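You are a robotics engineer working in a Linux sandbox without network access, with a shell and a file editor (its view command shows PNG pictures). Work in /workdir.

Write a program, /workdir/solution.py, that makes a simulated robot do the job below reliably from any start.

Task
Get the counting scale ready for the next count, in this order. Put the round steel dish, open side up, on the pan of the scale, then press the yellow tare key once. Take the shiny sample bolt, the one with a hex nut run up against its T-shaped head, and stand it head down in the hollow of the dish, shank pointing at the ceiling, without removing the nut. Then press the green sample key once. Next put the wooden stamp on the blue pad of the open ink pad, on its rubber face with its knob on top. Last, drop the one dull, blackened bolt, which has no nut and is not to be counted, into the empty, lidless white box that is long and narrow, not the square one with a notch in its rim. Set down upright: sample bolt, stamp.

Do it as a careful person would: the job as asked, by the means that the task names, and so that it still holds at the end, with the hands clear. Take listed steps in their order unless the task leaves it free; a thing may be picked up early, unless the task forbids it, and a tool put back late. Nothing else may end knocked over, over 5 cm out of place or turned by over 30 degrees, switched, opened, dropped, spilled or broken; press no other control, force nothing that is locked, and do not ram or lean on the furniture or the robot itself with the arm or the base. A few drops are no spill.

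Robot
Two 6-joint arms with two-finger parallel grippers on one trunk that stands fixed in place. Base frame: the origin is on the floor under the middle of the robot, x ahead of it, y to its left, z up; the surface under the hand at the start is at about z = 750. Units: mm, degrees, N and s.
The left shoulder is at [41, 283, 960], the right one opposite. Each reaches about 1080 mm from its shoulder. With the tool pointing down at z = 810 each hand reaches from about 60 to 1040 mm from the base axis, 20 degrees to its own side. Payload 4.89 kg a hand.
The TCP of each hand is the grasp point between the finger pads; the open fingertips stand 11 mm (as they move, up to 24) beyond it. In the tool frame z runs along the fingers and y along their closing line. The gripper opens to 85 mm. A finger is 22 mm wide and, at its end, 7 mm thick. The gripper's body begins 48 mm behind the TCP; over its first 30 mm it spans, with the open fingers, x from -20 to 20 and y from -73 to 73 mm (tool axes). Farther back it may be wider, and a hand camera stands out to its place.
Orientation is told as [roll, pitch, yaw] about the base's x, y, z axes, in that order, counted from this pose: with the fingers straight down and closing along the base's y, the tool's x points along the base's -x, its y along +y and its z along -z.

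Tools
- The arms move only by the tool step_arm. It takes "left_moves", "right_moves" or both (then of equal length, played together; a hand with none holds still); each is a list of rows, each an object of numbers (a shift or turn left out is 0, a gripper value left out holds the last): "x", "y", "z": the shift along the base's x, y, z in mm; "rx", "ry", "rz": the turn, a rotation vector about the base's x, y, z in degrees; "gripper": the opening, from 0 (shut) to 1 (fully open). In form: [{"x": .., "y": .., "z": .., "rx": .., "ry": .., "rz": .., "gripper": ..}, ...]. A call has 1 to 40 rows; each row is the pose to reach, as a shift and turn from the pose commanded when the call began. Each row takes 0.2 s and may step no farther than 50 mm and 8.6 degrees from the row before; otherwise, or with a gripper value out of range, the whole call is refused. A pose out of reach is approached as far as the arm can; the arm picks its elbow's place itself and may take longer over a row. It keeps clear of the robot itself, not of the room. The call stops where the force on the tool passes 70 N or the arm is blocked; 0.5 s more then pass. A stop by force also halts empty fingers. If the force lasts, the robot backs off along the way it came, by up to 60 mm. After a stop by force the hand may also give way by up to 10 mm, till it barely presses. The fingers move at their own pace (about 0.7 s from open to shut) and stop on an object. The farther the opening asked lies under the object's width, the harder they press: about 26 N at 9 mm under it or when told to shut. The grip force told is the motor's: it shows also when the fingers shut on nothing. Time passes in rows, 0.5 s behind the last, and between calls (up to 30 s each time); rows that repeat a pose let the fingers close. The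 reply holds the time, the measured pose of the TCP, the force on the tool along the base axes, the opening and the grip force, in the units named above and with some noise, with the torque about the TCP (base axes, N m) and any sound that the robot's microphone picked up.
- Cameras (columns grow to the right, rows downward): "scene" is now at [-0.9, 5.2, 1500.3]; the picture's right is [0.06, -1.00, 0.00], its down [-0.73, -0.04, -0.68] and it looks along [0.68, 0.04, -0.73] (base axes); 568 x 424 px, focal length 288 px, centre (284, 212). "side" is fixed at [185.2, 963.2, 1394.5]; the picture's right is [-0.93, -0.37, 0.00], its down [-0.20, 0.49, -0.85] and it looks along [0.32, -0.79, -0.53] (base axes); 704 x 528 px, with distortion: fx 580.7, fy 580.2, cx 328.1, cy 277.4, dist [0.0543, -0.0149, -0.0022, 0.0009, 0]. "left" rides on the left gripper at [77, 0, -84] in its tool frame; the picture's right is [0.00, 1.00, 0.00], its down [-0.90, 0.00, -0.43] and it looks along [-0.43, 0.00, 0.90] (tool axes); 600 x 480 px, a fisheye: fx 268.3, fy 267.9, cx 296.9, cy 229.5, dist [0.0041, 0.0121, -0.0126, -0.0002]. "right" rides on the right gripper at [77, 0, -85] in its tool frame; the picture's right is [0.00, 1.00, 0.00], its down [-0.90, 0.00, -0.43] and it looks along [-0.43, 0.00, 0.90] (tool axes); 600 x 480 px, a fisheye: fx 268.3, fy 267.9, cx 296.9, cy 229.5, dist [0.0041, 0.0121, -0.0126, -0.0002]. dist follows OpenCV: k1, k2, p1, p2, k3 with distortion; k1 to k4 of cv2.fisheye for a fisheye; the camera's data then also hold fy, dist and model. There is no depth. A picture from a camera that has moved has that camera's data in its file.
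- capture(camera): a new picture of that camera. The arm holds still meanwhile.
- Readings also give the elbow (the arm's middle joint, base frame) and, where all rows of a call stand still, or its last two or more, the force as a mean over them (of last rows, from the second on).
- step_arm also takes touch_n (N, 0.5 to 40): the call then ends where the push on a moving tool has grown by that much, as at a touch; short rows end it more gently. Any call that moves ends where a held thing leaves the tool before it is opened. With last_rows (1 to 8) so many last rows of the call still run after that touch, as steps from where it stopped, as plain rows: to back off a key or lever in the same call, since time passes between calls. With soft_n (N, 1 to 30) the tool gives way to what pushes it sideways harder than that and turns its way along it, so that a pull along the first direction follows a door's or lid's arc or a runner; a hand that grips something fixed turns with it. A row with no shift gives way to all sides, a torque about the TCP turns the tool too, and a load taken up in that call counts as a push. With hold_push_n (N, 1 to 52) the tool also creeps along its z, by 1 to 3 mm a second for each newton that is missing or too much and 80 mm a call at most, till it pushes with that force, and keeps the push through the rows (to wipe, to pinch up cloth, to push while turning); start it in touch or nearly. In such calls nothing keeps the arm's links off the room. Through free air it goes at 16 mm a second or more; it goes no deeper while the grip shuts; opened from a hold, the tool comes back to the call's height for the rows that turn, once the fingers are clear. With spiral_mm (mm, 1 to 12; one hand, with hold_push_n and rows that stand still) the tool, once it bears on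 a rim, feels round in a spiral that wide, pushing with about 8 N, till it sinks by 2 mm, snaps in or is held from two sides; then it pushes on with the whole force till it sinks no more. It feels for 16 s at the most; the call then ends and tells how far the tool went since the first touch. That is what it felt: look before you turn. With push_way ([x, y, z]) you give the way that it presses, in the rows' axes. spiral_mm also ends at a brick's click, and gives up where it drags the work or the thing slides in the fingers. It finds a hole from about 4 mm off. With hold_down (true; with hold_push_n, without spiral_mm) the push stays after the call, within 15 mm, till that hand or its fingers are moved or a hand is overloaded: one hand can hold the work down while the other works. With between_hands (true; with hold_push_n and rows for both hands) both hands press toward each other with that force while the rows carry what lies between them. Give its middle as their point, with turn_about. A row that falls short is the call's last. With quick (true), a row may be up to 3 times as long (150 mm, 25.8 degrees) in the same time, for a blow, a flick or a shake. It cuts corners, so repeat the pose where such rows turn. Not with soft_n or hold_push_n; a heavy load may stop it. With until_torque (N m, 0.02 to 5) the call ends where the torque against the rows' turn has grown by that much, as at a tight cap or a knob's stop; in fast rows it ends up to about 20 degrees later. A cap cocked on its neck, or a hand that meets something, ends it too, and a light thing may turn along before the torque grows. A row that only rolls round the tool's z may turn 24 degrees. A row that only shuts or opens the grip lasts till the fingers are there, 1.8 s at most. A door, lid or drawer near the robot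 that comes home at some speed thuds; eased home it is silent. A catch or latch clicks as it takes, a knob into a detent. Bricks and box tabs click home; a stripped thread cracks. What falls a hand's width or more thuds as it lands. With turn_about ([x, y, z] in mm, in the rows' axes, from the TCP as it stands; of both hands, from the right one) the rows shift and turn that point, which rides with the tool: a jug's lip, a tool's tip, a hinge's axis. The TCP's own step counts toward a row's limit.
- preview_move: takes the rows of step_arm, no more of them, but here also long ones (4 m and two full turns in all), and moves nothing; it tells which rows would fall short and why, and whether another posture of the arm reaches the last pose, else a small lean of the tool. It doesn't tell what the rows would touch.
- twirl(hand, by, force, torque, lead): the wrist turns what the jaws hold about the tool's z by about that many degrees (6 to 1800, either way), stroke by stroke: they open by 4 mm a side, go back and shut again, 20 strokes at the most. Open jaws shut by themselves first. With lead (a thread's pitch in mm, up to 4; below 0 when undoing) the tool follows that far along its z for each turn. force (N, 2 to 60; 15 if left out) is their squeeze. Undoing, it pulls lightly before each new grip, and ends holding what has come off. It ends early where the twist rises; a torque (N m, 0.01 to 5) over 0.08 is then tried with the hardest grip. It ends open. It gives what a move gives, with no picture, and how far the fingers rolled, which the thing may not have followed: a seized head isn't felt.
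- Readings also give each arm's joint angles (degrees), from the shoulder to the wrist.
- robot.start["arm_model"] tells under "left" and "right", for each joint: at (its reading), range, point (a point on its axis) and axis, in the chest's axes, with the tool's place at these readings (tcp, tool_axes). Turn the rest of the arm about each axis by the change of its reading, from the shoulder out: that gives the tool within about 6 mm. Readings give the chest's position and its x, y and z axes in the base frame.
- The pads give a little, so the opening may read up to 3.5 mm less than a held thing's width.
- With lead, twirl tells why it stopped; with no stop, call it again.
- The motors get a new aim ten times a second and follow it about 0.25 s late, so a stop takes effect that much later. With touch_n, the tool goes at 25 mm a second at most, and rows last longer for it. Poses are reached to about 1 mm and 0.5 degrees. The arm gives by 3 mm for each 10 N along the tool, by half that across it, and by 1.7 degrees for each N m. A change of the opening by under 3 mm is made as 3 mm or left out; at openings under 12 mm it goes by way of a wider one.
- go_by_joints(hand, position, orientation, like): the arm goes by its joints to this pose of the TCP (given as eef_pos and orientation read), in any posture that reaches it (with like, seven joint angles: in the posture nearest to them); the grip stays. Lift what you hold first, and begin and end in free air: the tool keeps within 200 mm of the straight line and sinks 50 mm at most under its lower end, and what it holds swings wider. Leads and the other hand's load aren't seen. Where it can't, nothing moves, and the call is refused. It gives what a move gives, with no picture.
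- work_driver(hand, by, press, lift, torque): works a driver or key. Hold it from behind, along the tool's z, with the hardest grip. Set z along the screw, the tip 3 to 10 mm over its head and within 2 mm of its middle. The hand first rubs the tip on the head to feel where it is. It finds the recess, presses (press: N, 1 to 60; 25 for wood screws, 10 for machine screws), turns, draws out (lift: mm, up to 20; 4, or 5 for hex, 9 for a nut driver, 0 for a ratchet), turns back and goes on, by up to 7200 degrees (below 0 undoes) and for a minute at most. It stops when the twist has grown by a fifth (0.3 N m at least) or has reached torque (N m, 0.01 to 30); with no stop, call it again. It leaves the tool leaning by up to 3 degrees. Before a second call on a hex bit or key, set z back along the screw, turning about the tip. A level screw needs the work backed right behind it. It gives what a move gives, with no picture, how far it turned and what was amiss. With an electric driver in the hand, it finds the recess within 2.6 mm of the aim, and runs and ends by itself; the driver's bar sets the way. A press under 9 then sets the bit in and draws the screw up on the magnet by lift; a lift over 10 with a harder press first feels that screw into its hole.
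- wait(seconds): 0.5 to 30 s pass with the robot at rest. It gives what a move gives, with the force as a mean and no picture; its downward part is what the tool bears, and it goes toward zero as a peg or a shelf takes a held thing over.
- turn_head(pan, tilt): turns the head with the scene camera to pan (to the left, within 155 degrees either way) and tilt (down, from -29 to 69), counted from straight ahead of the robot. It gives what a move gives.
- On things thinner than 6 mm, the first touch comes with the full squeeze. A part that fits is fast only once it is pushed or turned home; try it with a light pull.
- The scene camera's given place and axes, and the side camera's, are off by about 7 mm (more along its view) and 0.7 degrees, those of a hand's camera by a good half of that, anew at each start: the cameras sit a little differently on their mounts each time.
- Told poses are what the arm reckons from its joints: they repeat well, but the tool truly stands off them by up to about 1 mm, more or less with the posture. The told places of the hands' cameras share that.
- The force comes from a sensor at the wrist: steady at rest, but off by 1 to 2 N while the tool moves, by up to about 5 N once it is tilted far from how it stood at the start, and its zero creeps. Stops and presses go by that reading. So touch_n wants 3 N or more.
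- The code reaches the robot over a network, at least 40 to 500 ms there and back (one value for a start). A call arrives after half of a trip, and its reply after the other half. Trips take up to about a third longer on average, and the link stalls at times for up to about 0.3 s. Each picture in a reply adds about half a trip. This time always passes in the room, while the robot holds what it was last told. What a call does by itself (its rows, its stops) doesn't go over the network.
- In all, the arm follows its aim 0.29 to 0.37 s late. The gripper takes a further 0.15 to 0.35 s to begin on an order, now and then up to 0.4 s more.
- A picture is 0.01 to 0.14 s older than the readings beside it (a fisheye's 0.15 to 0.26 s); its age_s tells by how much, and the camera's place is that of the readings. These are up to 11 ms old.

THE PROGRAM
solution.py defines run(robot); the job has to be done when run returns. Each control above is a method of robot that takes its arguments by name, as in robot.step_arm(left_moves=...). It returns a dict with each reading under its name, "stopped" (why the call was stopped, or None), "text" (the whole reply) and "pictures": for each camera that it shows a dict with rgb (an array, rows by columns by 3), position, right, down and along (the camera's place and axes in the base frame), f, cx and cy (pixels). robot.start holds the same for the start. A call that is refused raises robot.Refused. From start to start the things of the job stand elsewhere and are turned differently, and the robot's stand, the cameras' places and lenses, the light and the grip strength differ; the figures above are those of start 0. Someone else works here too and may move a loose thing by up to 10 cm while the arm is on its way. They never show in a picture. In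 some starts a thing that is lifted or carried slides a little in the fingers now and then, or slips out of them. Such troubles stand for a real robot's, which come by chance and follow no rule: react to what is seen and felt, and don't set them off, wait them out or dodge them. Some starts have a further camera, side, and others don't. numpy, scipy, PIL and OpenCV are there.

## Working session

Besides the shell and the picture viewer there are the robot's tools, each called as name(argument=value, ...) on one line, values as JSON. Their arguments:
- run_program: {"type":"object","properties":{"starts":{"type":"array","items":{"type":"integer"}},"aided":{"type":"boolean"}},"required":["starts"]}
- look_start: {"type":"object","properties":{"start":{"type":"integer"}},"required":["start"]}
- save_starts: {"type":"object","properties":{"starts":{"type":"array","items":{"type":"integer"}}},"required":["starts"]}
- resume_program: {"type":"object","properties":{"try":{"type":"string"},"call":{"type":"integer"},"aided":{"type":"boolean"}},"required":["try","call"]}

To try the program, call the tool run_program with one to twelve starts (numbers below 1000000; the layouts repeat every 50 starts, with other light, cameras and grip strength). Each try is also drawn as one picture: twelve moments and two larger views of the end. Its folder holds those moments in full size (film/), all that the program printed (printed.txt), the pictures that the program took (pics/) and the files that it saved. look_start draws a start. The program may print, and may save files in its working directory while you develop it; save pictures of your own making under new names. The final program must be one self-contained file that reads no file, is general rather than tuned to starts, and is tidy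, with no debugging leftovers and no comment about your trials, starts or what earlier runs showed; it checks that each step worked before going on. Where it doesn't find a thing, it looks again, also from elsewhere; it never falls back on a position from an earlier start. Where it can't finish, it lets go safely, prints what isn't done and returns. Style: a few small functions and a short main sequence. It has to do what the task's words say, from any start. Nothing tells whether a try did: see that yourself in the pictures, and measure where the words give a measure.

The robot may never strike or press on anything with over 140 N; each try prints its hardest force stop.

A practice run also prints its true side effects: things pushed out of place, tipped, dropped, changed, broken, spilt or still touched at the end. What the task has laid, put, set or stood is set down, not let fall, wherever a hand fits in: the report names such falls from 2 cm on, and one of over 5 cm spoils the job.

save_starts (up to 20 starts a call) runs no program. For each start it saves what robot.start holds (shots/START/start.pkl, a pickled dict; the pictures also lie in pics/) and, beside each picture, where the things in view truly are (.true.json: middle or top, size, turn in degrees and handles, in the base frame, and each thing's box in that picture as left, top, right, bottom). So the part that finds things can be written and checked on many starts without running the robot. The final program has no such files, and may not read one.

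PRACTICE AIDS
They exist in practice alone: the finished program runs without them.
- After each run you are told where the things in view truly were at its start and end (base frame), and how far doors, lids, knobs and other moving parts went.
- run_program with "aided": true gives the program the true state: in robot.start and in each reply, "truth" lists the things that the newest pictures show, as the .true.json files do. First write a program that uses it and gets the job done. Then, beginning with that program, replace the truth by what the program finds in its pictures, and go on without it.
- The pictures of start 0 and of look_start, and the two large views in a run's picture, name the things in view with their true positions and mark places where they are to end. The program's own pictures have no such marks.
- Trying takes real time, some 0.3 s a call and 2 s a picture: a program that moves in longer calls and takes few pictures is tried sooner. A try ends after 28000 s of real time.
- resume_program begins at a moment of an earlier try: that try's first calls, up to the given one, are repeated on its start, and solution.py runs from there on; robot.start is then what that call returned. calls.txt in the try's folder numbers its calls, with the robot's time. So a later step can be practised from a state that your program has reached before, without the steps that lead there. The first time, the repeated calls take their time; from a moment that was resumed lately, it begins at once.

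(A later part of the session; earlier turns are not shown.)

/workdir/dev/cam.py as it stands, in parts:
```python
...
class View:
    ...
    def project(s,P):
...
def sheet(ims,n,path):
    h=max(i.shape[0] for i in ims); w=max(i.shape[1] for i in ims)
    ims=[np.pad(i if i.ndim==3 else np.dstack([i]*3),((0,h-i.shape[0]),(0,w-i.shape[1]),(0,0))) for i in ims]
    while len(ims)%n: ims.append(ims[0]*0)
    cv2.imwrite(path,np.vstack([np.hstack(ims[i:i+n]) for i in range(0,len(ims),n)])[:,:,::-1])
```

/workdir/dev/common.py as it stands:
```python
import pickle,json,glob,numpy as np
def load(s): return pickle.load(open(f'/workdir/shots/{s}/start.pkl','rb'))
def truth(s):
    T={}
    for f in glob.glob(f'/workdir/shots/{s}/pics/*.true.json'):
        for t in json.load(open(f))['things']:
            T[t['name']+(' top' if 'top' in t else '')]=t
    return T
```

run_program(starts=[1,2,3,4,5,6,7,8], aided=true)

```text
start 1: the program ran to its end; ended at 155 s after 91 calls; force stops 0; side effects: none; picture: runs/007_start1/film.png
truly, at the start (base frame, mm): steel parts dish middle [346.0, 25.0, 771.0], turned 93.0 degrees; scale pan top [435.0, -300.0, 812.0], turned -90.0 degrees; tare key middle [321.0, -324.0, 789.0], slid to -0.0 (shut 0.0, open 2.0); sample bolt middle [520.0, -48.0, 757.0], turned 90.0 degrees; dish top [346.0, 25.0, 764.0], turned 93.0 degrees; sample key middle [321.0, -350.0, 789.0], slid to -0.0 (shut 0.0, open 2.0); rubber stamp middle [420.0, 357.0, 789.0], turned 78.0 degrees; ink pad top [342.0, 185.0, 764.0], turned 6.0 degrees; blackened t-bolt middle [555.0, 92.0, 755.0], turned 89.0 degrees; oblong lidless box middle [987.0, 176.0, 800.0], turned -139.0 degrees; shipping carton near flap middle [742.0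, -240.0, 1113.0], turned to -0.0 degrees (shut 0.0, open 150.0); scale pan middle [435.0, -300.0, 808.0], turned -90.0 degrees; counting scale middle [405.0, -300.0, 777.0], turned -90.0 degrees; hex nut middle [520.0, -31.0, 759.0], turned 90.0 degrees; shipping carton right flap middle [858.0, -374.0, 1119.0], turned to -0.0 degrees (shut 0.0, open 150.0); free end of the plastic sheet middle [754.0, 239.0, 752.0], its own corners [[609.0, 612.0, 750.0], [707.0, 33.0, 751.0], [981.0, -16.0, 750.0], [748.0, 592.0, 751.0]], 100% lying open
truly, at the end (base frame, mm): steel parts dish middle [436.0, -300.0, 833.0], turned 93.0 degrees; scale pan top [435.0, -300.0, 812.0], turned -90.0 degrees; tare key middle [321.0, -324.0, 789.0], slid to -0.0 (shut 0.0, open 2.0); sample bolt middle [436.0, -299.0, 854.0], turned -90.0 degrees; dish top [436.0, -300.0, 826.0], turned 93.0 degrees; sample key middle [321.0, -350.0, 789.0], slid to -0.0 (shut 0.0, open 2.0); rubber stamp middle [341.0, 185.0, 803.0], turned 6.0 degrees; ink pad top [342.0, 185.0, 764.0], turned 6.0 degrees; blackened t-bolt middle [987.0, 183.0, 758.0], turned -48.0 degrees; oblong lidless box middle [987.0, 176.0, 800.0], turned -139.0 degrees; free end of the plastic sheet middle [754.0, 239.0, 752.0], its own corners [[609.0, 612.0, 750.0], [707.0, 32.0, 751.0], [981.0, -16.0, 750.0], [748.0, 592.0, 751.0]], 100% lying open; t-bolt middle [773.0, 278.0, 755.0], turned 70.0 degrees; t-bolt middle [773.0, 385.0, 755.0], turned 82.0 degrees; t-bolt middle [798.0, 325.0, 755.0], turned -72.0 degrees; t-bolt middle [808.0, 403.0, 755.0], turned 97.0 degrees; t-bolt middle [836.0, 299.0, 755.0], turned 25.0 degrees
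truly, parts that move: tare key slides from 0 (shut) to 2 (open) mm: -0 at the start, -0 to 1.4 on the way, -0 at the end; sample key slides from 0 (shut) to 2 (open) mm: -0 at the start, -0 to 1.8 on the way, -0 at the end; shipping carton near flap turns from 0 (shut) to 150 (open) degrees: -0 at the start, -0 to -0 on the way, -0 at the end; shipping carton right flap turns from 0 (shut) to 150 (open) degrees: -0 at the start, -0 to -0 on the way, -0 at the end; clear key slides from 0 (shut) to 2 (open) mm: -0 at the start, -0 to -0 on the way, -0 at the end; power key slides from 0 (shut) to 2 (open) mm: -0 at the start, -0 to -0 on the way, -0 at the end; part-filled box left dust flap turns from 0 (shut) to 120 (open) degrees: 120 at the start, 120 to 120 on the way, 120 at the end; oblong lidless box dust flap turns from 0 (shut) to 124 (open) degrees: 124 at the start, 124 to 124 on the way, 124 at the end
done

start 2: the program ran to its end; ended at 162 s after 94 calls; force stops 0; side effects: none; picture: runs/007_start2/film.png
truly, at the start (base frame, mm): steel parts dish middle [373.0, 83.0, 771.0], turned 174.0 degrees; scale pan top [435.0, -300.0, 812.0], turned -90.0 degrees; tare key middle [321.0, -324.0, 789.0], slid to -0.0 (shut 0.0, open 2.0); sample bolt middle [520.0, -48.0, 757.0], turned 90.0 degrees; dish top [373.0, 83.0, 764.0], turned 174.0 degrees; sample key middle [321.0, -350.0, 789.0], slid to -0.0 (shut 0.0, open 2.0); rubber stamp middle [528.0, 49.0, 789.0], turned -176.0 degrees; ink pad top [349.0, 378.0, 764.0], turned -119.0 degrees; blackened t-bolt middle [341.0, 229.0, 755.0], turned -67.0 degrees; oblong lidless box middle [987.0, 176.0, 800.0], turned -139.0 degrees; shipping carton near flap middle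 [742.0, -240.0, 1113.0], turned to -0.0 degrees (shut 0.0, open 150.0); t-bolt middle [773.0, 278.0, 755.0], turned 70.0 degrees; t-bolt middle [772.0, 385.0, 755.0], turned 82.0 degrees; free end of the plastic sheet middle [754.0, 239.0, 752.0], its own corners [[609.0, 612.0, 750.0], [707.0, 33.0, 751.0], [981.0, -15.0, 750.0], [748.0, 593.0, 751.0]], 100% lying open; scale pan middle [435.0, -300.0, 808.0], turned -90.0 degrees; t-bolt middle [798.0, 325.0, 755.0], turned -72.0 degrees
truly, at the end (base frame, mm): steel parts dish middle [438.0, -299.0, 833.0], turned 175.0 degrees; scale pan top [436.0, -300.0, 812.0], turned -90.0 degrees; tare key middle [321.0, -324.0, 789.0], slid to -0.0 (shut 0.0, open 2.0); sample bolt middle [439.0, -299.0, 854.0], turned -92.0 degrees; dish top [438.0, -299.0, 826.0], turned 175.0 degrees; sample key middle [321.0, -350.0, 789.0], slid to -0.0 (shut 0.0, open 2.0); rubber stamp middle [349.0, 379.0, 803.0], turned -119.0 degrees; ink pad top [349.0, 378.0, 764.0], turned -119.0 degrees; blackened t-bolt middle [987.0, 184.0, 758.0], turned -49.0 degrees; oblong lidless box middle [987.0, 176.0, 800.0], turned -139.0 degrees; free end of the plastic sheet middle [754.0, 239.0, 752.0], its own corners [[609.0, 613.0, 750.0], [707.0, 33.0, 751.0], [981.0, -16.0, 750.0], [748.0, 593.0, 751.0]], 100% lying open; t-bolt middle [773.0, 278.0, 755.0], turned 70.0 degrees; t-bolt middle [772.0, 385.0, 755.0], turned 82.0 degrees; t-bolt middle [798.0, 325.0, 755.0], turned -72.0 degrees; t-bolt middle [808.0, 403.0, 755.0], turned 97.0 degrees; t-bolt middle [836.0, 299.0, 755.0], turned 25.0 degrees
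truly, parts that move: tare key slides from 0 (shut) to 2 (open) mm: -0 at the start, -0 to 1.7 on the way, -0 at the end; sample key slides from 0 (shut) to 2 (open) mm: -0 at the start, -0 to 1.4 on the way, -0 at the end; shipping carton near flap turns from 0 (shut) to 150 (open) degrees: -0 at the start, -0 to -0 on the way, -0 at the end; clear key slides from 0 (shut) to 2 (open) mm: -0 at the start, -0 to -0 on the way, -0 at the end; power key slides from 0 (shut) to 2 (open) mm: -0 at the start, -0 to -0 on the way, -0 at the end; part-filled box left dust flap turns from 0 (shut) to 120 (open) degrees: 120 at the start, 120 to 120 on the way, 120 at the end; oblong lidless box dust flap turns from 0 (shut) to 124 (open) degrees: 124 at the start, 124 to 124 on the way, 124 at the end
done

start 3: the program ran to its end; ended at 150 s after 91 calls; force stops 0; side effects: none; picture: runs/007_start3/film.png
truly, at the start (base frame, mm): steel parts dish middle [371.0, -17.0, 771.0], turned 93.0 degrees; scale pan top [435.0, -250.0, 812.0], turned -90.0 degrees; tare key middle [321.0, -274.0, 789.0], slid to -0.0 (shut 0.0, open 2.0); sample bolt middle [520.0, 2.0, 757.0], turned 90.0 degrees; dish top [371.0, -17.0, 764.0], turned 93.0 degrees; sample key middle [321.0, -300.0, 789.0], slid to -0.0 (shut 0.0, open 2.0); rubber stamp middle [517.0, 370.0, 789.0], turned 128.0 degrees; ink pad top [309.0, 280.0, 764.0], turned -82.0 degrees; blackened t-bolt middle [516.0, 91.0, 755.0], turned 131.0 degrees; oblong lidless box middle [987.0, 226.0, 800.0], turned -139.0 degrees; shipping carton near flap middle [742.0, -190.0, 1113.0], turned to -0.0 degrees (shut 0.0, open 150.0); scale pan middle [435.0, -250.0, 808.0], turned -90.0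 degrees; shipping carton right flap middle [858.0, -324.0, 1119.0], turned to -0.0 degrees (shut 0.0, open 150.0); shipping carton left flap middle [915.0, -149.0, 1119.0], turned to -0.0 degrees (shut 0.0, open 150.0); counting scale middle [405.0, -250.0, 777.0], turned -90.0 degrees; hex nut middle [520.0, 19.0, 759.0], turned 90.0 degrees
truly, at the end (base frame, mm): steel parts dish middle [437.0, -250.0, 833.0], turned 94.0 degrees; scale pan top [436.0, -250.0, 812.0], turned -90.0 degrees; tare key middle [321.0, -274.0, 789.0], slid to -0.0 (shut 0.0, open 2.0); sample bolt middle [436.0, -249.0, 854.0], turned -90.0 degrees; dish top [437.0, -250.0, 826.0], turned 94.0 degrees; sample key middle [321.0, -300.0, 789.0], slid to -0.0 (shut 0.0, open 2.0); rubber stamp middle [309.0, 280.0, 803.0], turned 98.0 degrees; ink pad top [309.0, 280.0, 764.0], turned -82.0 degrees; blackened t-bolt middle [989.0, 231.0, 758.0], turned 112.0 degrees; oblong lidless box middle [987.0, 226.0, 800.0], turned -139.0 degrees; free end of the plastic sheet middle [754.0, 289.0, 752.0], its own corners [[609.0, 663.0, 750.0], [707.0, 83.0, 751.0], [981.0, 34.0, 750.0], [748.0, 643.0, 751.0]], 100% lying open; t-bolt middle [773.0, 328.0, 755.0], turned 70.0 degrees; t-bolt middle [798.0, 375.0, 755.0], turned -72.0 degrees; t-bolt middle [772.0, 435.0, 755.0], turned 82.0 degrees; t-bolt middle [836.0, 349.0, 755.0], turned 25.0 degrees; t-bolt middle [837.0, 395.0, 755.0], turned -50.0 degrees
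truly, parts that move: tare key slides from 0 (shut) to 2 (open) mm: -0 at the start, -0 to 1.2 on the way, -0 at the end; sample key slides from 0 (shut) to 2 (open) mm: -0 at the start, -0 to 1.3 on the way, -0 at the end; shipping carton near flap turns from 0 (shut) to 150 (open) degrees: -0 at the start, -0 to -0 on the way, -0 at the end; shipping carton right flap turns from 0 (shut) to 150 (open) degrees: -0 at the start, -0 to -0 on the way, -0 at the end; shipping carton left flap turns from 0 (shut) to 150 (open) degrees: -0 at the start, -0 to -0 on the way, -0 at the end; clear key slides from 0 (shut) to 2 (open) mm: -0 at the start, -0 to -0 on the way, -0 at the end; power key slides from 0 (shut) to 2 (open) mm: -0 at the start, -0 to -0 on the way, -0 at the end; part-filled box left dust flap turns from 0 (shut) to 120 (open) degrees: 120 at the start, 120 to 120 on the way, 120 at the end
done

start 4: the program ran to its end; ended at 143 s after 91 calls; force stops 0; side effects: none; picture: runs/007_start4/film.png
truly, at the start (base frame, mm): steel parts dish middle [398.0, 30.0, 771.0], turned 4.0 degrees; scale pan top [435.0, -250.0, 812.0], turned -90.0 degrees; tare key middle [321.0, -274.0, 789.0], slid to -0.0 (shut 0.0, open 2.0); sample bolt middle [520.0, 2.0, 757.0], turned 90.0 degrees; dish top [398.0, 30.0, 764.0], turned 4.0 degrees; sample key middle [321.0, -300.0, 789.0], slid to -0.0 (shut 0.0, open 2.0); rubber stamp middle [526.0, 284.0, 789.0], turned -3.0 degrees; ink pad top [372.0, 406.0, 764.0], turned 4.0 degrees; blackened t-bolt middle [424.0, 156.0, 755.0], turned -179.0 degrees; oblong lidless box middle [987.0, 226.0, 800.0], turned -139.0 degrees; shipping carton near flap middle [742.0, -190.0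, 1113.0], turned to -0.0 degrees (shut 0.0, open 150.0); shipping carton right flap middle [858.0, -324.0, 1119.0], turned to -0.0 degrees (shut 0.0, open 150.0); scale pan middle [435.0, -250.0, 808.0], turned -90.0 degrees; shipping carton left flap middle [915.0, -149.0, 1119.0], turned to -0.0 degrees (shut 0.0, open 150.0); counting scale middle [405.0, -250.0, 777.0], turned -90.0 degrees; free end of the plastic sheet middle [754.0, 289.0, 752.0], its own corners [[609.0, 662.0, 750.0], [707.0, 83.0, 751.0], [981.0, 35.0, 750.0], [748.0, 643.0, 751.0]], 100% lying open
truly, at the end (base frame, mm): steel parts dish middle [430.0, -249.0, 833.0], turned 0.0 degrees; scale pan top [436.0, -250.0, 812.0], turned -90.0 degrees; tare key middle [321.0, -274.0, 789.0], slid to -0.0 (shut 0.0, open 2.0); sample bolt middle [429.0, -251.0, 854.0], turned -90.0 degrees; dish top [430.0, -249.0, 826.0], turned 0.0 degrees; sample key middle [321.0, -300.0, 789.0], slid to -0.0 (shut 0.0, open 2.0); rubber stamp middle [372.0, 405.0, 803.0], turned 4.0 degrees; ink pad top [372.0, 406.0, 764.0], turned 4.0 degrees; blackened t-bolt middle [987.0, 228.0, 758.0], turned 102.0 degrees; oblong lidless box middle [987.0, 226.0, 800.0], turned -139.0 degrees; free end of the plastic sheet middle [754.0, 289.0, 752.0], its own corners [[609.0, 663.0, 750.0], [707.0, 83.0, 751.0], [981.0, 34.0, 750.0], [748.0, 643.0, 751.0]], 100% lying open; t-bolt middle [773.0, 328.0, 755.0], turned 70.0 degrees; t-bolt middle [798.0, 375.0, 755.0], turned -72.0 degrees; t-bolt middle [772.0, 435.0, 755.0], turned 82.0 degrees; t-bolt middle [836.0, 349.0, 755.0], turned 25.0 degrees; t-bolt middle [837.0, 395.0, 755.0], turned -50.0 degrees
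truly, parts that move: tare key slides from 0 (shut) to 2 (open) mm: -0 at the start, -0 to 1.7 on the way, -0 at the end; sample key slides from 0 (shut) to 2 (open) mm: -0 at the start, -0 to 1.2 on the way, -0 at the end; shipping carton near flap turns from 0 (shut) to 150 (open) degrees: -0 at the start, -0 to -0 on the way, -0 at the end; shipping carton right flap turns from 0 (shut) to 150 (open) degrees: -0 at the start, -0 to -0 on the way, -0 at the end; shipping carton left flap turns from 0 (shut) to 150 (open) degrees: -0 at the start, -0 to -0 on the way, -0 at the end; clear key slides from 0 (shut) to 2 (open) mm: -0 at the start, -0 to -0 on the way, -0 at the end; power key slides from 0 (shut) to 2 (open) mm: -0 at the start, -0 to -0 on the way, -0 at the end; part-filled box left dust flap turns from 0 (shut) to 120 (open) degrees: 120 at the start, 120 to 120 on the way, 120 at the end
done

start 5: the program ran to its end; ended at 151 s after 91 calls; force stops 0; side effects: none; picture: runs/007_start5/film.png
truly, at the start (base frame, mm): steel parts dish middle [408.0, -59.0, 771.0], turned -39.0 degrees; scale pan top [485.0, -300.0, 812.0], turned -90.0 degrees; tare key middle [371.0, -324.0, 789.0], slid to -0.0 (shut 0.0, open 2.0); sample bolt middle [570.0, -48.0, 757.0], turned 90.0 degrees; dish top [408.0, -59.0, 764.0], turned -39.0 degrees; sample key middle [371.0, -350.0, 789.0], slid to -0.0 (shut 0.0, open 2.0); rubber stamp middle [404.0, 478.0, 789.0], turned 19.0 degrees; ink pad top [392.0, 392.0, 764.0], turned 174.0 degrees; blackened t-bolt middle [513.0, 251.0, 755.0], turned -6.0 degrees; oblong lidless box middle [1037.0, 176.0, 800.0], turned -139.0 degrees; shipping carton near flap middle [792.0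, -240.0, 1113.0], turned to -0.0 degrees (shut 0.0, open 150.0); scale pan middle [485.0, -300.0, 808.0], turned -90.0 degrees; counting scale middle [455.0, -300.0, 777.0], turned -90.0 degrees; clear key middle [371.0, -377.0, 789.0], slid to -0.0 (shut 0.0, open 2.0); power key middle [371.0, -403.0, 789.0], slid to -0.0 (shut 0.0, open 2.0); hex nut middle [570.0, -31.0, 759.0], turned 90.0 degrees
truly, at the end (base frame, mm): steel parts dish middle [485.0, -300.0, 833.0], turned -39.0 degrees; scale pan top [485.0, -300.0, 812.0], turned -90.0 degrees; tare key middle [371.0, -324.0, 789.0], slid to -0.0 (shut 0.0, open 2.0); sample bolt middle [485.0, -300.0, 854.0], turned -90.0 degrees; dish top [485.0, -300.0, 826.0], turned -39.0 degrees; sample key middle [371.0, -350.0, 789.0], slid to -0.0 (shut 0.0, open 2.0); rubber stamp middle [392.0, 392.0, 803.0], turned -6.0 degrees; ink pad top [392.0, 392.0, 764.0], turned 174.0 degrees; blackened t-bolt middle [1039.0, 185.0, 758.0], turned -49.0 degrees; oblong lidless box middle [1037.0, 176.0, 800.0], turned -139.0 degrees; free end of the plastic sheet middle [804.0, 238.0, 752.0], its own corners [[659.0, 612.0, 750.0], [757.0, 32.0, 751.0], [1031.0, -16.0, 750.0], [798.0, 592.0, 751.0]], 100% lying open; ink pad middle [388.0, 356.0, 758.0], turned 174.0 degrees; t-bolt middle [823.0, 278.0, 755.0], turned 70.0 degrees; t-bolt middle [823.0, 385.0, 755.0], turned 82.0 degrees; t-bolt middle [848.0, 325.0, 755.0], turned -72.0 degrees; t-bolt middle [858.0, 403.0, 755.0], turned 97.0 degrees
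truly, parts that move: tare key slides from 0 (shut) to 2 (open) mm: -0 at the start, -0 to 1.4 on the way, -0 at the end; sample key slides from 0 (shut) to 2 (open) mm: -0 at the start, -0 to 1.4 on the way, -0 at the end; shipping carton near flap turns from 0 (shut) to 150 (open) degrees: -0 at the start, -0 to -0 on the way, -0 at the end; clear key slides from 0 (shut) to 2 (open) mm: -0 at the start, -0 to -0 on the way, -0 at the end; power key slides from 0 (shut) to 2 (open) mm: -0 at the start, -0 to -0 on the way, -0 at the end; part-filled box left dust flap turns from 0 (shut) to 120 (open) degrees: 120 at the start, 120 to 120 on the way, 120 at the end; oblong lidless box dust flap turns from 0 (shut) to 124 (open) degrees: 124 at the start, 124 to 124 on the way, 124 at the end
done

start 6: the program ran to its end; ended at 180 s after 91 calls; force stops 0; side effects: none; picture: runs/007_start6/film.png
truly, at the start (base frame, mm): steel parts dish middle [360.0, 99.0, 771.0], turned 176.0 degrees; scale pan top [435.0, -200.0, 812.0], turned -90.0 degrees; tare key middle [321.0, -224.0, 789.0], slid to -0.0 (shut 0.0, open 2.0); sample bolt middle [520.0, 52.0, 757.0], turned 90.0 degrees; dish top [360.0, 99.0, 764.0], turned 176.0 degrees; sample key middle [321.0, -250.0, 789.0], slid to -0.0 (shut 0.0, open 2.0); rubber stamp middle [504.0, 243.0, 789.0], turned -57.0 degrees; ink pad top [346.0, 355.0, 764.0], turned -35.0 degrees; blackened t-bolt middle [563.0, 392.0, 755.0], turned 89.0 degrees; oblong lidless box middle [987.0, 276.0, 800.0], turned -139.0 degrees; shipping carton near flap middle [742.0, -140.0, 1113.0], turned to -0.0 degrees (shut 0.0, open 150.0); scale pan middle [435.0, -200.0, 808.0], turned -90.0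 degrees; counting scale middle [405.0, -200.0, 777.0], turned -90.0 degrees; shipping carton right flap middle [858.0, -274.0, 1119.0], turned to -0.0 degrees (shut 0.0, open 150.0); shipping carton left flap middle [915.0, -99.0, 1119.0], turned to -0.0 degrees (shut 0.0, open 150.0); clear key middle [321.0, -277.0, 789.0], slid to -0.0 (shut 0.0, open 2.0)
truly, at the end (base frame, mm): steel parts dish middle [438.0, -199.0, 833.0], turned 179.0 degrees; scale pan top [435.0, -200.0, 812.0], turned -90.0 degrees; tare key middle [321.0, -224.0, 789.0], slid to -0.0 (shut 0.0, open 2.0); sample bolt middle [438.0, -199.0, 854.0], turned -90.0 degrees; dish top [438.0, -199.0, 826.0], turned 179.0 degrees; sample key middle [321.0, -250.0, 789.0], slid to -0.0 (shut 0.0, open 2.0); rubber stamp middle [346.0, 356.0, 803.0], turned -35.0 degrees; ink pad top [346.0, 355.0, 764.0], turned -35.0 degrees; blackened t-bolt middle [988.0, 284.0, 758.0], turned -52.0 degrees; oblong lidless box middle [987.0, 276.0, 800.0], turned -139.0 degrees; free end of the plastic sheet middle [754.0, 339.0, 752.0], its own corners [[609.0, 712.0, 750.0], [707.0, 132.0, 751.0], [981.0, 84.0, 750.0], [748.0, 692.0, 751.0]], 100% lying open; t-bolt middle [773.0, 378.0, 755.0], turned 70.0 degrees; part-filled box left dust flap middle [426.0, -739.0, 865.0], turned to 120.0 degrees (shut 0.0, open 120.0); t-bolt middle [798.0, 425.0, 755.0], turned -72.0 degrees; t-bolt middle [773.0, 485.0, 755.0], turned 82.0 degrees; t-bolt middle [836.0, 399.0, 755.0], turned 25.0 degrees
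truly, parts that move: tare key slides from 0 (shut) to 2 (open) mm: -0 at the start, -0 to 1.5 on the way, -0 at the end; sample key slides from 0 (shut) to 2 (open) mm: -0 at the start, -0 to 1.3 on the way, -0 at the end; shipping carton near flap turns from 0 (shut) to 150 (open) degrees: -0 at the start, -0 to -0 on the way, -0 at the end; shipping carton right flap turns from 0 (shut) to 150 (open) degrees: -0 at the start, -0 to -0 on the way, -0 at the end; shipping carton left flap turns from 0 (shut) to 150 (open) degrees: -0 at the start, -0 to -0 on the way, -0 at the end; clear key slides from 0 (shut) to 2 (open) mm: -0 at the start, -0 to -0 on the way, -0 at the end; power key slides from 0 (shut) to 2 (open) mm: -0 at the start, -0 to -0 on the way, -0 at the end; part-filled box left dust flap turns from 0 (shut) to 120 (open) degrees: 120 at the start, 120 to 120 on the way, 120 at the end
done

start 7: the program ran to its end; ended at 168 s after 91 calls; force stops 0; side effects: none; picture: runs/007_start7/film.png
truly, at the start (base frame, mm): steel parts dish middle [378.0, 151.0, 771.0], turned -12.0 degrees; scale pan top [435.0, -200.0, 812.0], turned -90.0 degrees; tare key middle [321.0, -224.0, 789.0], slid to -0.0 (shut 0.0, open 2.0); sample bolt middle [520.0, 52.0, 757.0], turned 90.0 degrees; dish top [378.0, 151.0, 764.0], turned -12.0 degrees; sample key middle [321.0, -250.0, 789.0], slid to -0.0 (shut 0.0, open 2.0); rubber stamp middle [518.0, 532.0, 789.0], turned -93.0 degrees; ink pad top [410.0, 427.0, 764.0], turned 119.0 degrees; blackened t-bolt middle [554.0, 276.0, 755.0], turned 150.0 degrees; oblong lidless box middle [987.0, 276.0, 800.0], turned -139.0 degrees; shipping carton near flap middle [742.0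, -140.0, 1113.0], turned to -0.0 degrees (shut 0.0, open 150.0); scale pan middle [435.0, -200.0, 808.0], turned -90.0 degrees; counting scale middle [405.0, -200.0, 777.0], turned -90.0 degrees; ink pad middle [378.0, 410.0, 758.0], turned 119.0 degrees; hex nut middle [520.0, 69.0, 759.0], turned 90.0 degrees; shipping carton right flap middle [858.0, -274.0, 1119.0], turned to -0.0 degrees (shut 0.0, open 150.0)
truly, at the end (base frame, mm): steel parts dish middle [435.0, -200.0, 833.0], turned -12.0 degrees; scale pan top [435.0, -200.0, 812.0], turned -90.0 degrees; tare key middle [321.0, -224.0, 789.0], slid to -0.0 (shut 0.0, open 2.0); sample bolt middle [435.0, -202.0, 854.0], turned -90.0 degrees; dish top [435.0, -200.0, 826.0], turned -12.0 degrees; sample key middle [321.0, -250.0, 789.0], slid to -0.0 (shut 0.0, open 2.0); rubber stamp middle [411.0, 426.0, 803.0], turned 119.0 degrees; ink pad top [410.0, 427.0, 764.0], turned 119.0 degrees; blackened t-bolt middle [983.0, 278.0, 758.0], turned 107.0 degrees; oblong lidless box middle [987.0, 276.0, 800.0], turned -139.0 degrees; free end of the plastic sheet middle [754.0, 339.0, 752.0], its own corners [[609.0, 712.0, 750.0], [707.0, 132.0, 751.0], [981.0, 84.0, 750.0], [748.0, 692.0, 751.0]], 100% lying open; t-bolt middle [773.0, 378.0, 755.0], turned 70.0 degrees; part-filled box left dust flap middle [426.0, -739.0, 865.0], turned to 120.0 degrees (shut 0.0, open 120.0); t-bolt middle [798.0, 425.0, 755.0], turned -72.0 degrees; ink pad middle [378.0, 410.0, 758.0], turned 119.0 degrees; t-bolt middle [773.0, 485.0, 755.0], turned 82.0 degrees
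truly, parts that move: tare key slides from 0 (shut) to 2 (open) mm: -0 at the start, -0 to 1.7 on the way, -0 at the end; sample key slides from 0 (shut) to 2 (open) mm: -0 at the start, -0 to 1.7 on the way, -0 at the end; shipping carton near flap turns from 0 (shut) to 150 (open) degrees: -0 at the start, -0 to -0 on the way, -0 at the end; shipping carton right flap turns from 0 (shut) to 150 (open) degrees: -0 at the start, -0 to -0 on the way, -0 at the end; clear key slides from 0 (shut) to 2 (open) mm: -0 at the start, -0 to -0 on the way, -0 at the end; power key slides from 0 (shut) to 2 (open) mm: -0 at the start, -0 to -0 on the way, -0 at the end; part-filled box left dust flap turns from 0 (shut) to 120 (open) degrees: 120 at the start, 120 to 120 on the way, 120 at the end; part-filled box lid turns from 0 (shut) to 112 (open) degrees: 112 at the start, 112 to 112 on the way, 112 at the end
done

start 8: the program ran to its end; ended at 149 s after 91 calls; force stops 0; side effects: none; picture: runs/007_start8/film.png
truly, at the start (base frame, mm): steel parts dish middle [343.0, -29.0, 771.0], turned -93.0 degrees; scale pan top [435.0, -250.0, 812.0], turned -90.0 degrees; tare key middle [321.0, -274.0, 789.0], slid to -0.0 (shut 0.0, open 2.0); sample bolt middle [520.0, 2.0, 757.0], turned 90.0 degrees; dish top [343.0, -29.0, 764.0], turned -93.0 degrees; sample key middle [321.0, -300.0, 789.0], slid to -0.0 (shut 0.0, open 2.0); rubber stamp middle [490.0, 437.0, 789.0], turned 94.0 degrees; ink pad top [375.0, 289.0, 764.0], turned -165.0 degrees; blackened t-bolt middle [565.0, 95.0, 755.0], turned 100.0 degrees; oblong lidless box middle [987.0, 226.0, 800.0], turned -139.0 degrees; shipping carton near flap middle [742.0,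 -190.0, 1113.0], turned to -0.0 degrees (shut 0.0, open 150.0); scale pan middle [435.0, -250.0, 808.0], turned -90.0 degrees; shipping carton right flap middle [858.0, -324.0, 1119.0], turned to -0.0 degrees (shut 0.0, open 150.0); shipping carton left flap middle [915.0, -149.0, 1119.0], turned to -0.0 degrees (shut 0.0, open 150.0); counting scale middle [405.0, -250.0, 777.0], turned -90.0 degrees; free end of the plastic sheet middle [754.0, 289.0, 752.0], its own corners [[609.0, 662.0, 750.0], [707.0, 83.0, 751.0], [981.0, 35.0, 750.0], [748.0, 643.0, 751.0]], 100% lying open
truly, at the end (base frame, mm): steel parts dish middle [434.0, -251.0, 833.0], turned -97.0 degrees; scale pan top [435.0, -250.0, 812.0], turned -90.0 degrees; tare key middle [321.0, -274.0, 789.0], slid to -0.0 (shut 0.0, open 2.0); sample bolt middle [433.0, -252.0, 854.0], turned -90.0 degrees; dish top [434.0, -251.0, 826.0], turned -97.0 degrees; sample key middle [321.0, -300.0, 789.0], slid to -0.0 (shut 0.0, open 2.0); rubber stamp middle [376.0, 289.0, 803.0], turned -165.0 degrees; ink pad top [375.0, 289.0, 764.0], turned -165.0 degrees; blackened t-bolt middle [989.0, 230.0, 758.0], turned 117.0 degrees; oblong lidless box middle [988.0, 227.0, 800.0], turned -139.0 degrees; free end of the plastic sheet middle [754.0, 289.0, 752.0], its own corners [[609.0, 663.0, 750.0], [707.0, 82.0, 751.0], [981.0, 34.0, 750.0], [748.0, 643.0, 751.0]], 100% lying open; t-bolt middle [773.0, 328.0, 755.0], turned 70.0 degrees; t-bolt middle [798.0, 375.0, 755.0], turned -72.0 degrees; t-bolt middle [772.0, 435.0, 755.0], turned 82.0 degrees; ink pad middle [384.0, 254.0, 758.0], turned -165.0 degrees; t-bolt middle [836.0, 349.0, 755.0], turned 25.0 degrees
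truly, parts that move: tare key slides from 0 (shut) to 2 (open) mm: -0 at the start, -0 to 1.7 on the way, -0 at the end; sample key slides from 0 (shut) to 2 (open) mm: -0 at the start, -0 to 1.7 on the way, -0 at the end; shipping carton near flap turns from 0 (shut) to 150 (open) degrees: -0 at the start, -0 to -0 on the way, -0 at the end; shipping carton right flap turns from 0 (shut) to 150 (open) degrees: -0 at the start, -0 to -0 on the way, -0 at the end; shipping carton left flap turns from 0 (shut) to 150 (open) degrees: -0 at the start, -0 to -0 on the way, -0 at the end; clear key slides from 0 (shut) to 2 (open) mm: -0 at the start, -0 to -0 on the way, -0 at the end; power key slides from 0 (shut) to 2 (open) mm: -0 at the start, -0 to -0 on the way, -0 at the end; part-filled box left dust flap turns from 0 (shut) to 120 (open) degrees: 120 at the start, 120 to 120 on the way, 120 at the end
done
```

```bash
cd /workdir; cp solution.py dev/aided_v1.py; for i in 1 2 3 4 5 6 7 8; do echo "== $i"; grep -v "^{" runs/007_start$i/notes.txt | grep -v '^$' | grep -v "^stop.*changed by as much" | grep -v "^stopped in" | grep -v "heard: click" | cut -c1-150 | awk '/^rel/{k=$2$3; if(k==p||prev2==k){if(buf)print buf; buf=""; print; prev2=k}else{buf=$0}; p=k; next}{print}'; done
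```

```text
== 1
== 2
MOVED steel parts dish [373.  83. 771.] 174.0 -> [382.  26. 771.] 173.0 tilt 0 at 8.2 hand [373.1, 168.3, 826.2]
== 3
== 4
rel blackened t-bolt [-0.2 -0.  20.4] c [424.0, 157.0, 755.0] yaw -179.0 tilt 0 w 10.1 f 25.5 t 120.2
rel blackened t-bolt [ 0.3 -1.4 18.4] c [754.0, 208.0, 912.0] yaw 151.0 tilt 12 w 10.1 f 25.4 t 129.3
== 5
== 6
== 7
== 8
rel steel parts dish [  0.3 -61.5  45.9] c [343.0, -29.0, 771.0] yaw -93.0 tilt 0 w 5.2 f 22.1 t 13.2
rel steel parts dish [  0.7 -60.6  48.9] c [411.0, -195.0, 857.0] yaw -96.0 tilt 2 w 4.3 f 22.0 t 20.9
rel sample bolt [ 5.   0.1 27. ] c [520.0, 2.0, 757.0] yaw 92.0 tilt 95 w 9.9 f 23.7 t 53.6
rel sample bolt [ 3.5  1.1 27.7] c [434.0, -252.0, 855.0] yaw -90.0 tilt 0 w 9.9 f 23.3 t 72.2
rel blackened t-bolt [ 1.1  0.7 19.8] c [566.0, 96.0, 755.0] yaw 100.0 tilt 0 w 9.9 f 24.0 t 127.2
rel blackened t-bolt [ 0.7  0.6 17.9] c [985.0, 235.0, 819.0] yaw 129.0 tilt 23 w 9.9 f 24.0 t 143.4
```

```bash
cd /workdir/dev; grep -c "heard: click" ../runs/007_start*/notes.txt | tr '\n' ' '; grep -h "heard" ../runs/007_start*/notes.txt | sort | uniq -c; python3 - <<'E'
from common import *
from cam import *
import collections
np.set_printoptions(precision=2,suppress=True,linewidth=200)
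S=collections.defaultdict(list)
for s in range(40):
    d=load(s); T=truth(s)
    k=np.array(T['tare key']['handles'][0]); bx=np.array(T['oblong lidless box']['centre'])
    pts={'yellow':k,'green':k+[0,-26.3,0],'red':k+[0,-79,0],'display':k+[-3,28,-3],'blue':T['ink pad top']['top'],'wood':np.array(T['rubber stamp']['centre'])+[0,0,25],'table':k+[260,130,-42],'carton':k+[350,100,60],'boxin':bx+[0,0,50],'pan':k+[114,24,20]}
    for cam in('scene','side'):
        v=View(d['pictures'][cam])
        for n,p in pts.items():
            if cam=='side' and n in('yellow','green','red','display'): continue
            u=v.project(p).round().astype(int)
            if not(3<u[0]<v.rgb.shape[1]-4 and 3<u[1]<v.rgb.shape[0]-4): continue
            w=v.rgb[u[1]-3:u[1]+4,u[0]-3:u[0]+4].reshape(-1,3).astype(float)
            if n in('yellow','green','red'):
                f={'yellow':w[:,1]+w[:,0]-2*w[:,2],'green':2*w[:,1]-w[:,0]-w[:,2]-abs(w[:,0]-w[:,2]),'red':w[:,0]*2-w[:,1]*2}[n]; c=w[np.argsort(f)[-3:]].mean(0)
            else: c=np.median(w,0)
            h=cv2.cvtColor(np.float32([[c/255]]),cv2.COLOR_RGB2HSV)[0,0]
            if n=='red' and h[0]>180: h[0]-=360
            S[n].append(h)
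for n,l in S.items():
    print(n,*[np.percentile(np.array(l)[:,i],[2,15,50,85,98]) for i in range(3)])
E
python3 - <<'E'
import pickle,sys
sys.path.insert(0,'/workdir/dev')
from cam import *
ims=[]
for s in (1,5,8):
    L=pickle.load(open(f'/workdir/runs/007_start{s}/log.pkl','rb'))
    ims+=[cv2.resize(L[i][2]['pictures'][L[i][1]]['rgb'],(360,288),interpolation=cv2.INTER_AREA) for i in (-9,-8,-4,-3,-1)]
sheet(ims,5,'/workdir/dev/m0.png')
E
```

```text
../runs/007_start1/notes.txt:2 ../runs/007_start2/notes.txt:2 ../runs/007_start3/notes.txt:2 ../runs/007_start4/notes.txt:2 ../runs/007_start5/notes.txt:2 ../runs/007_start6/notes.txt:2 ../runs/007_start7/notes.txt:2 ../runs/007_start8/notes.txt:2      16 heard: click
yellow [39.92 41.84 44.19 47.47 61.48] [0.43 0.61 0.73 0.77 0.8 ] [0.2  0.36 0.52 0.65 0.81]
green [123.53 130.7  135.78 142.5  154.85] [0.34 0.43 0.48 0.53 0.55] [0.12 0.25 0.36 0.45 0.56]
red [-14.88   1.63   3.15   4.66   5.39] [0.17 0.61 0.68 0.73 0.73] [0.18 0.32 0.49 0.63 0.83]
display [ 21.27  68.5  112.24 180.   204.88] [0.04 0.07 0.09 0.16 0.35] [0.1  0.17 0.35 0.46 0.63]
blue [219.63 221.08 222.35 225.   228.93] [0.29 0.39 0.54 0.61 0.65] [0.61 0.64 0.73 0.79 0.89]
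wood [ 25.43  28.49  31.25  38.55 249.25] [0.04 0.22 0.41 0.47 0.52] [0.38 0.45 0.68 0.89 0.97]
table [ 11.85  57.75 206.46 231.5  300.  ] [0.01 0.03 0.06 0.14 0.18] [0.22 0.25 0.36 0.48 0.55]
carton [11.88 14.03 21.39 26.67 28.29] [0.37 0.42 0.5  0.57 0.63] [0.23 0.25 0.31 0.42 0.6 ]
boxin [18.83 21.69 23.6  26.69 28.43] [0.5  0.54 0.63 0.69 0.75] [0.18 0.25 0.31 0.39 0.51]
pan [  4.97  19.45  26.19  40.75 265.2 ] [0.02 0.04 0.12 0.18 0.26] [0.2  0.25 0.32 0.48 0.58]
```

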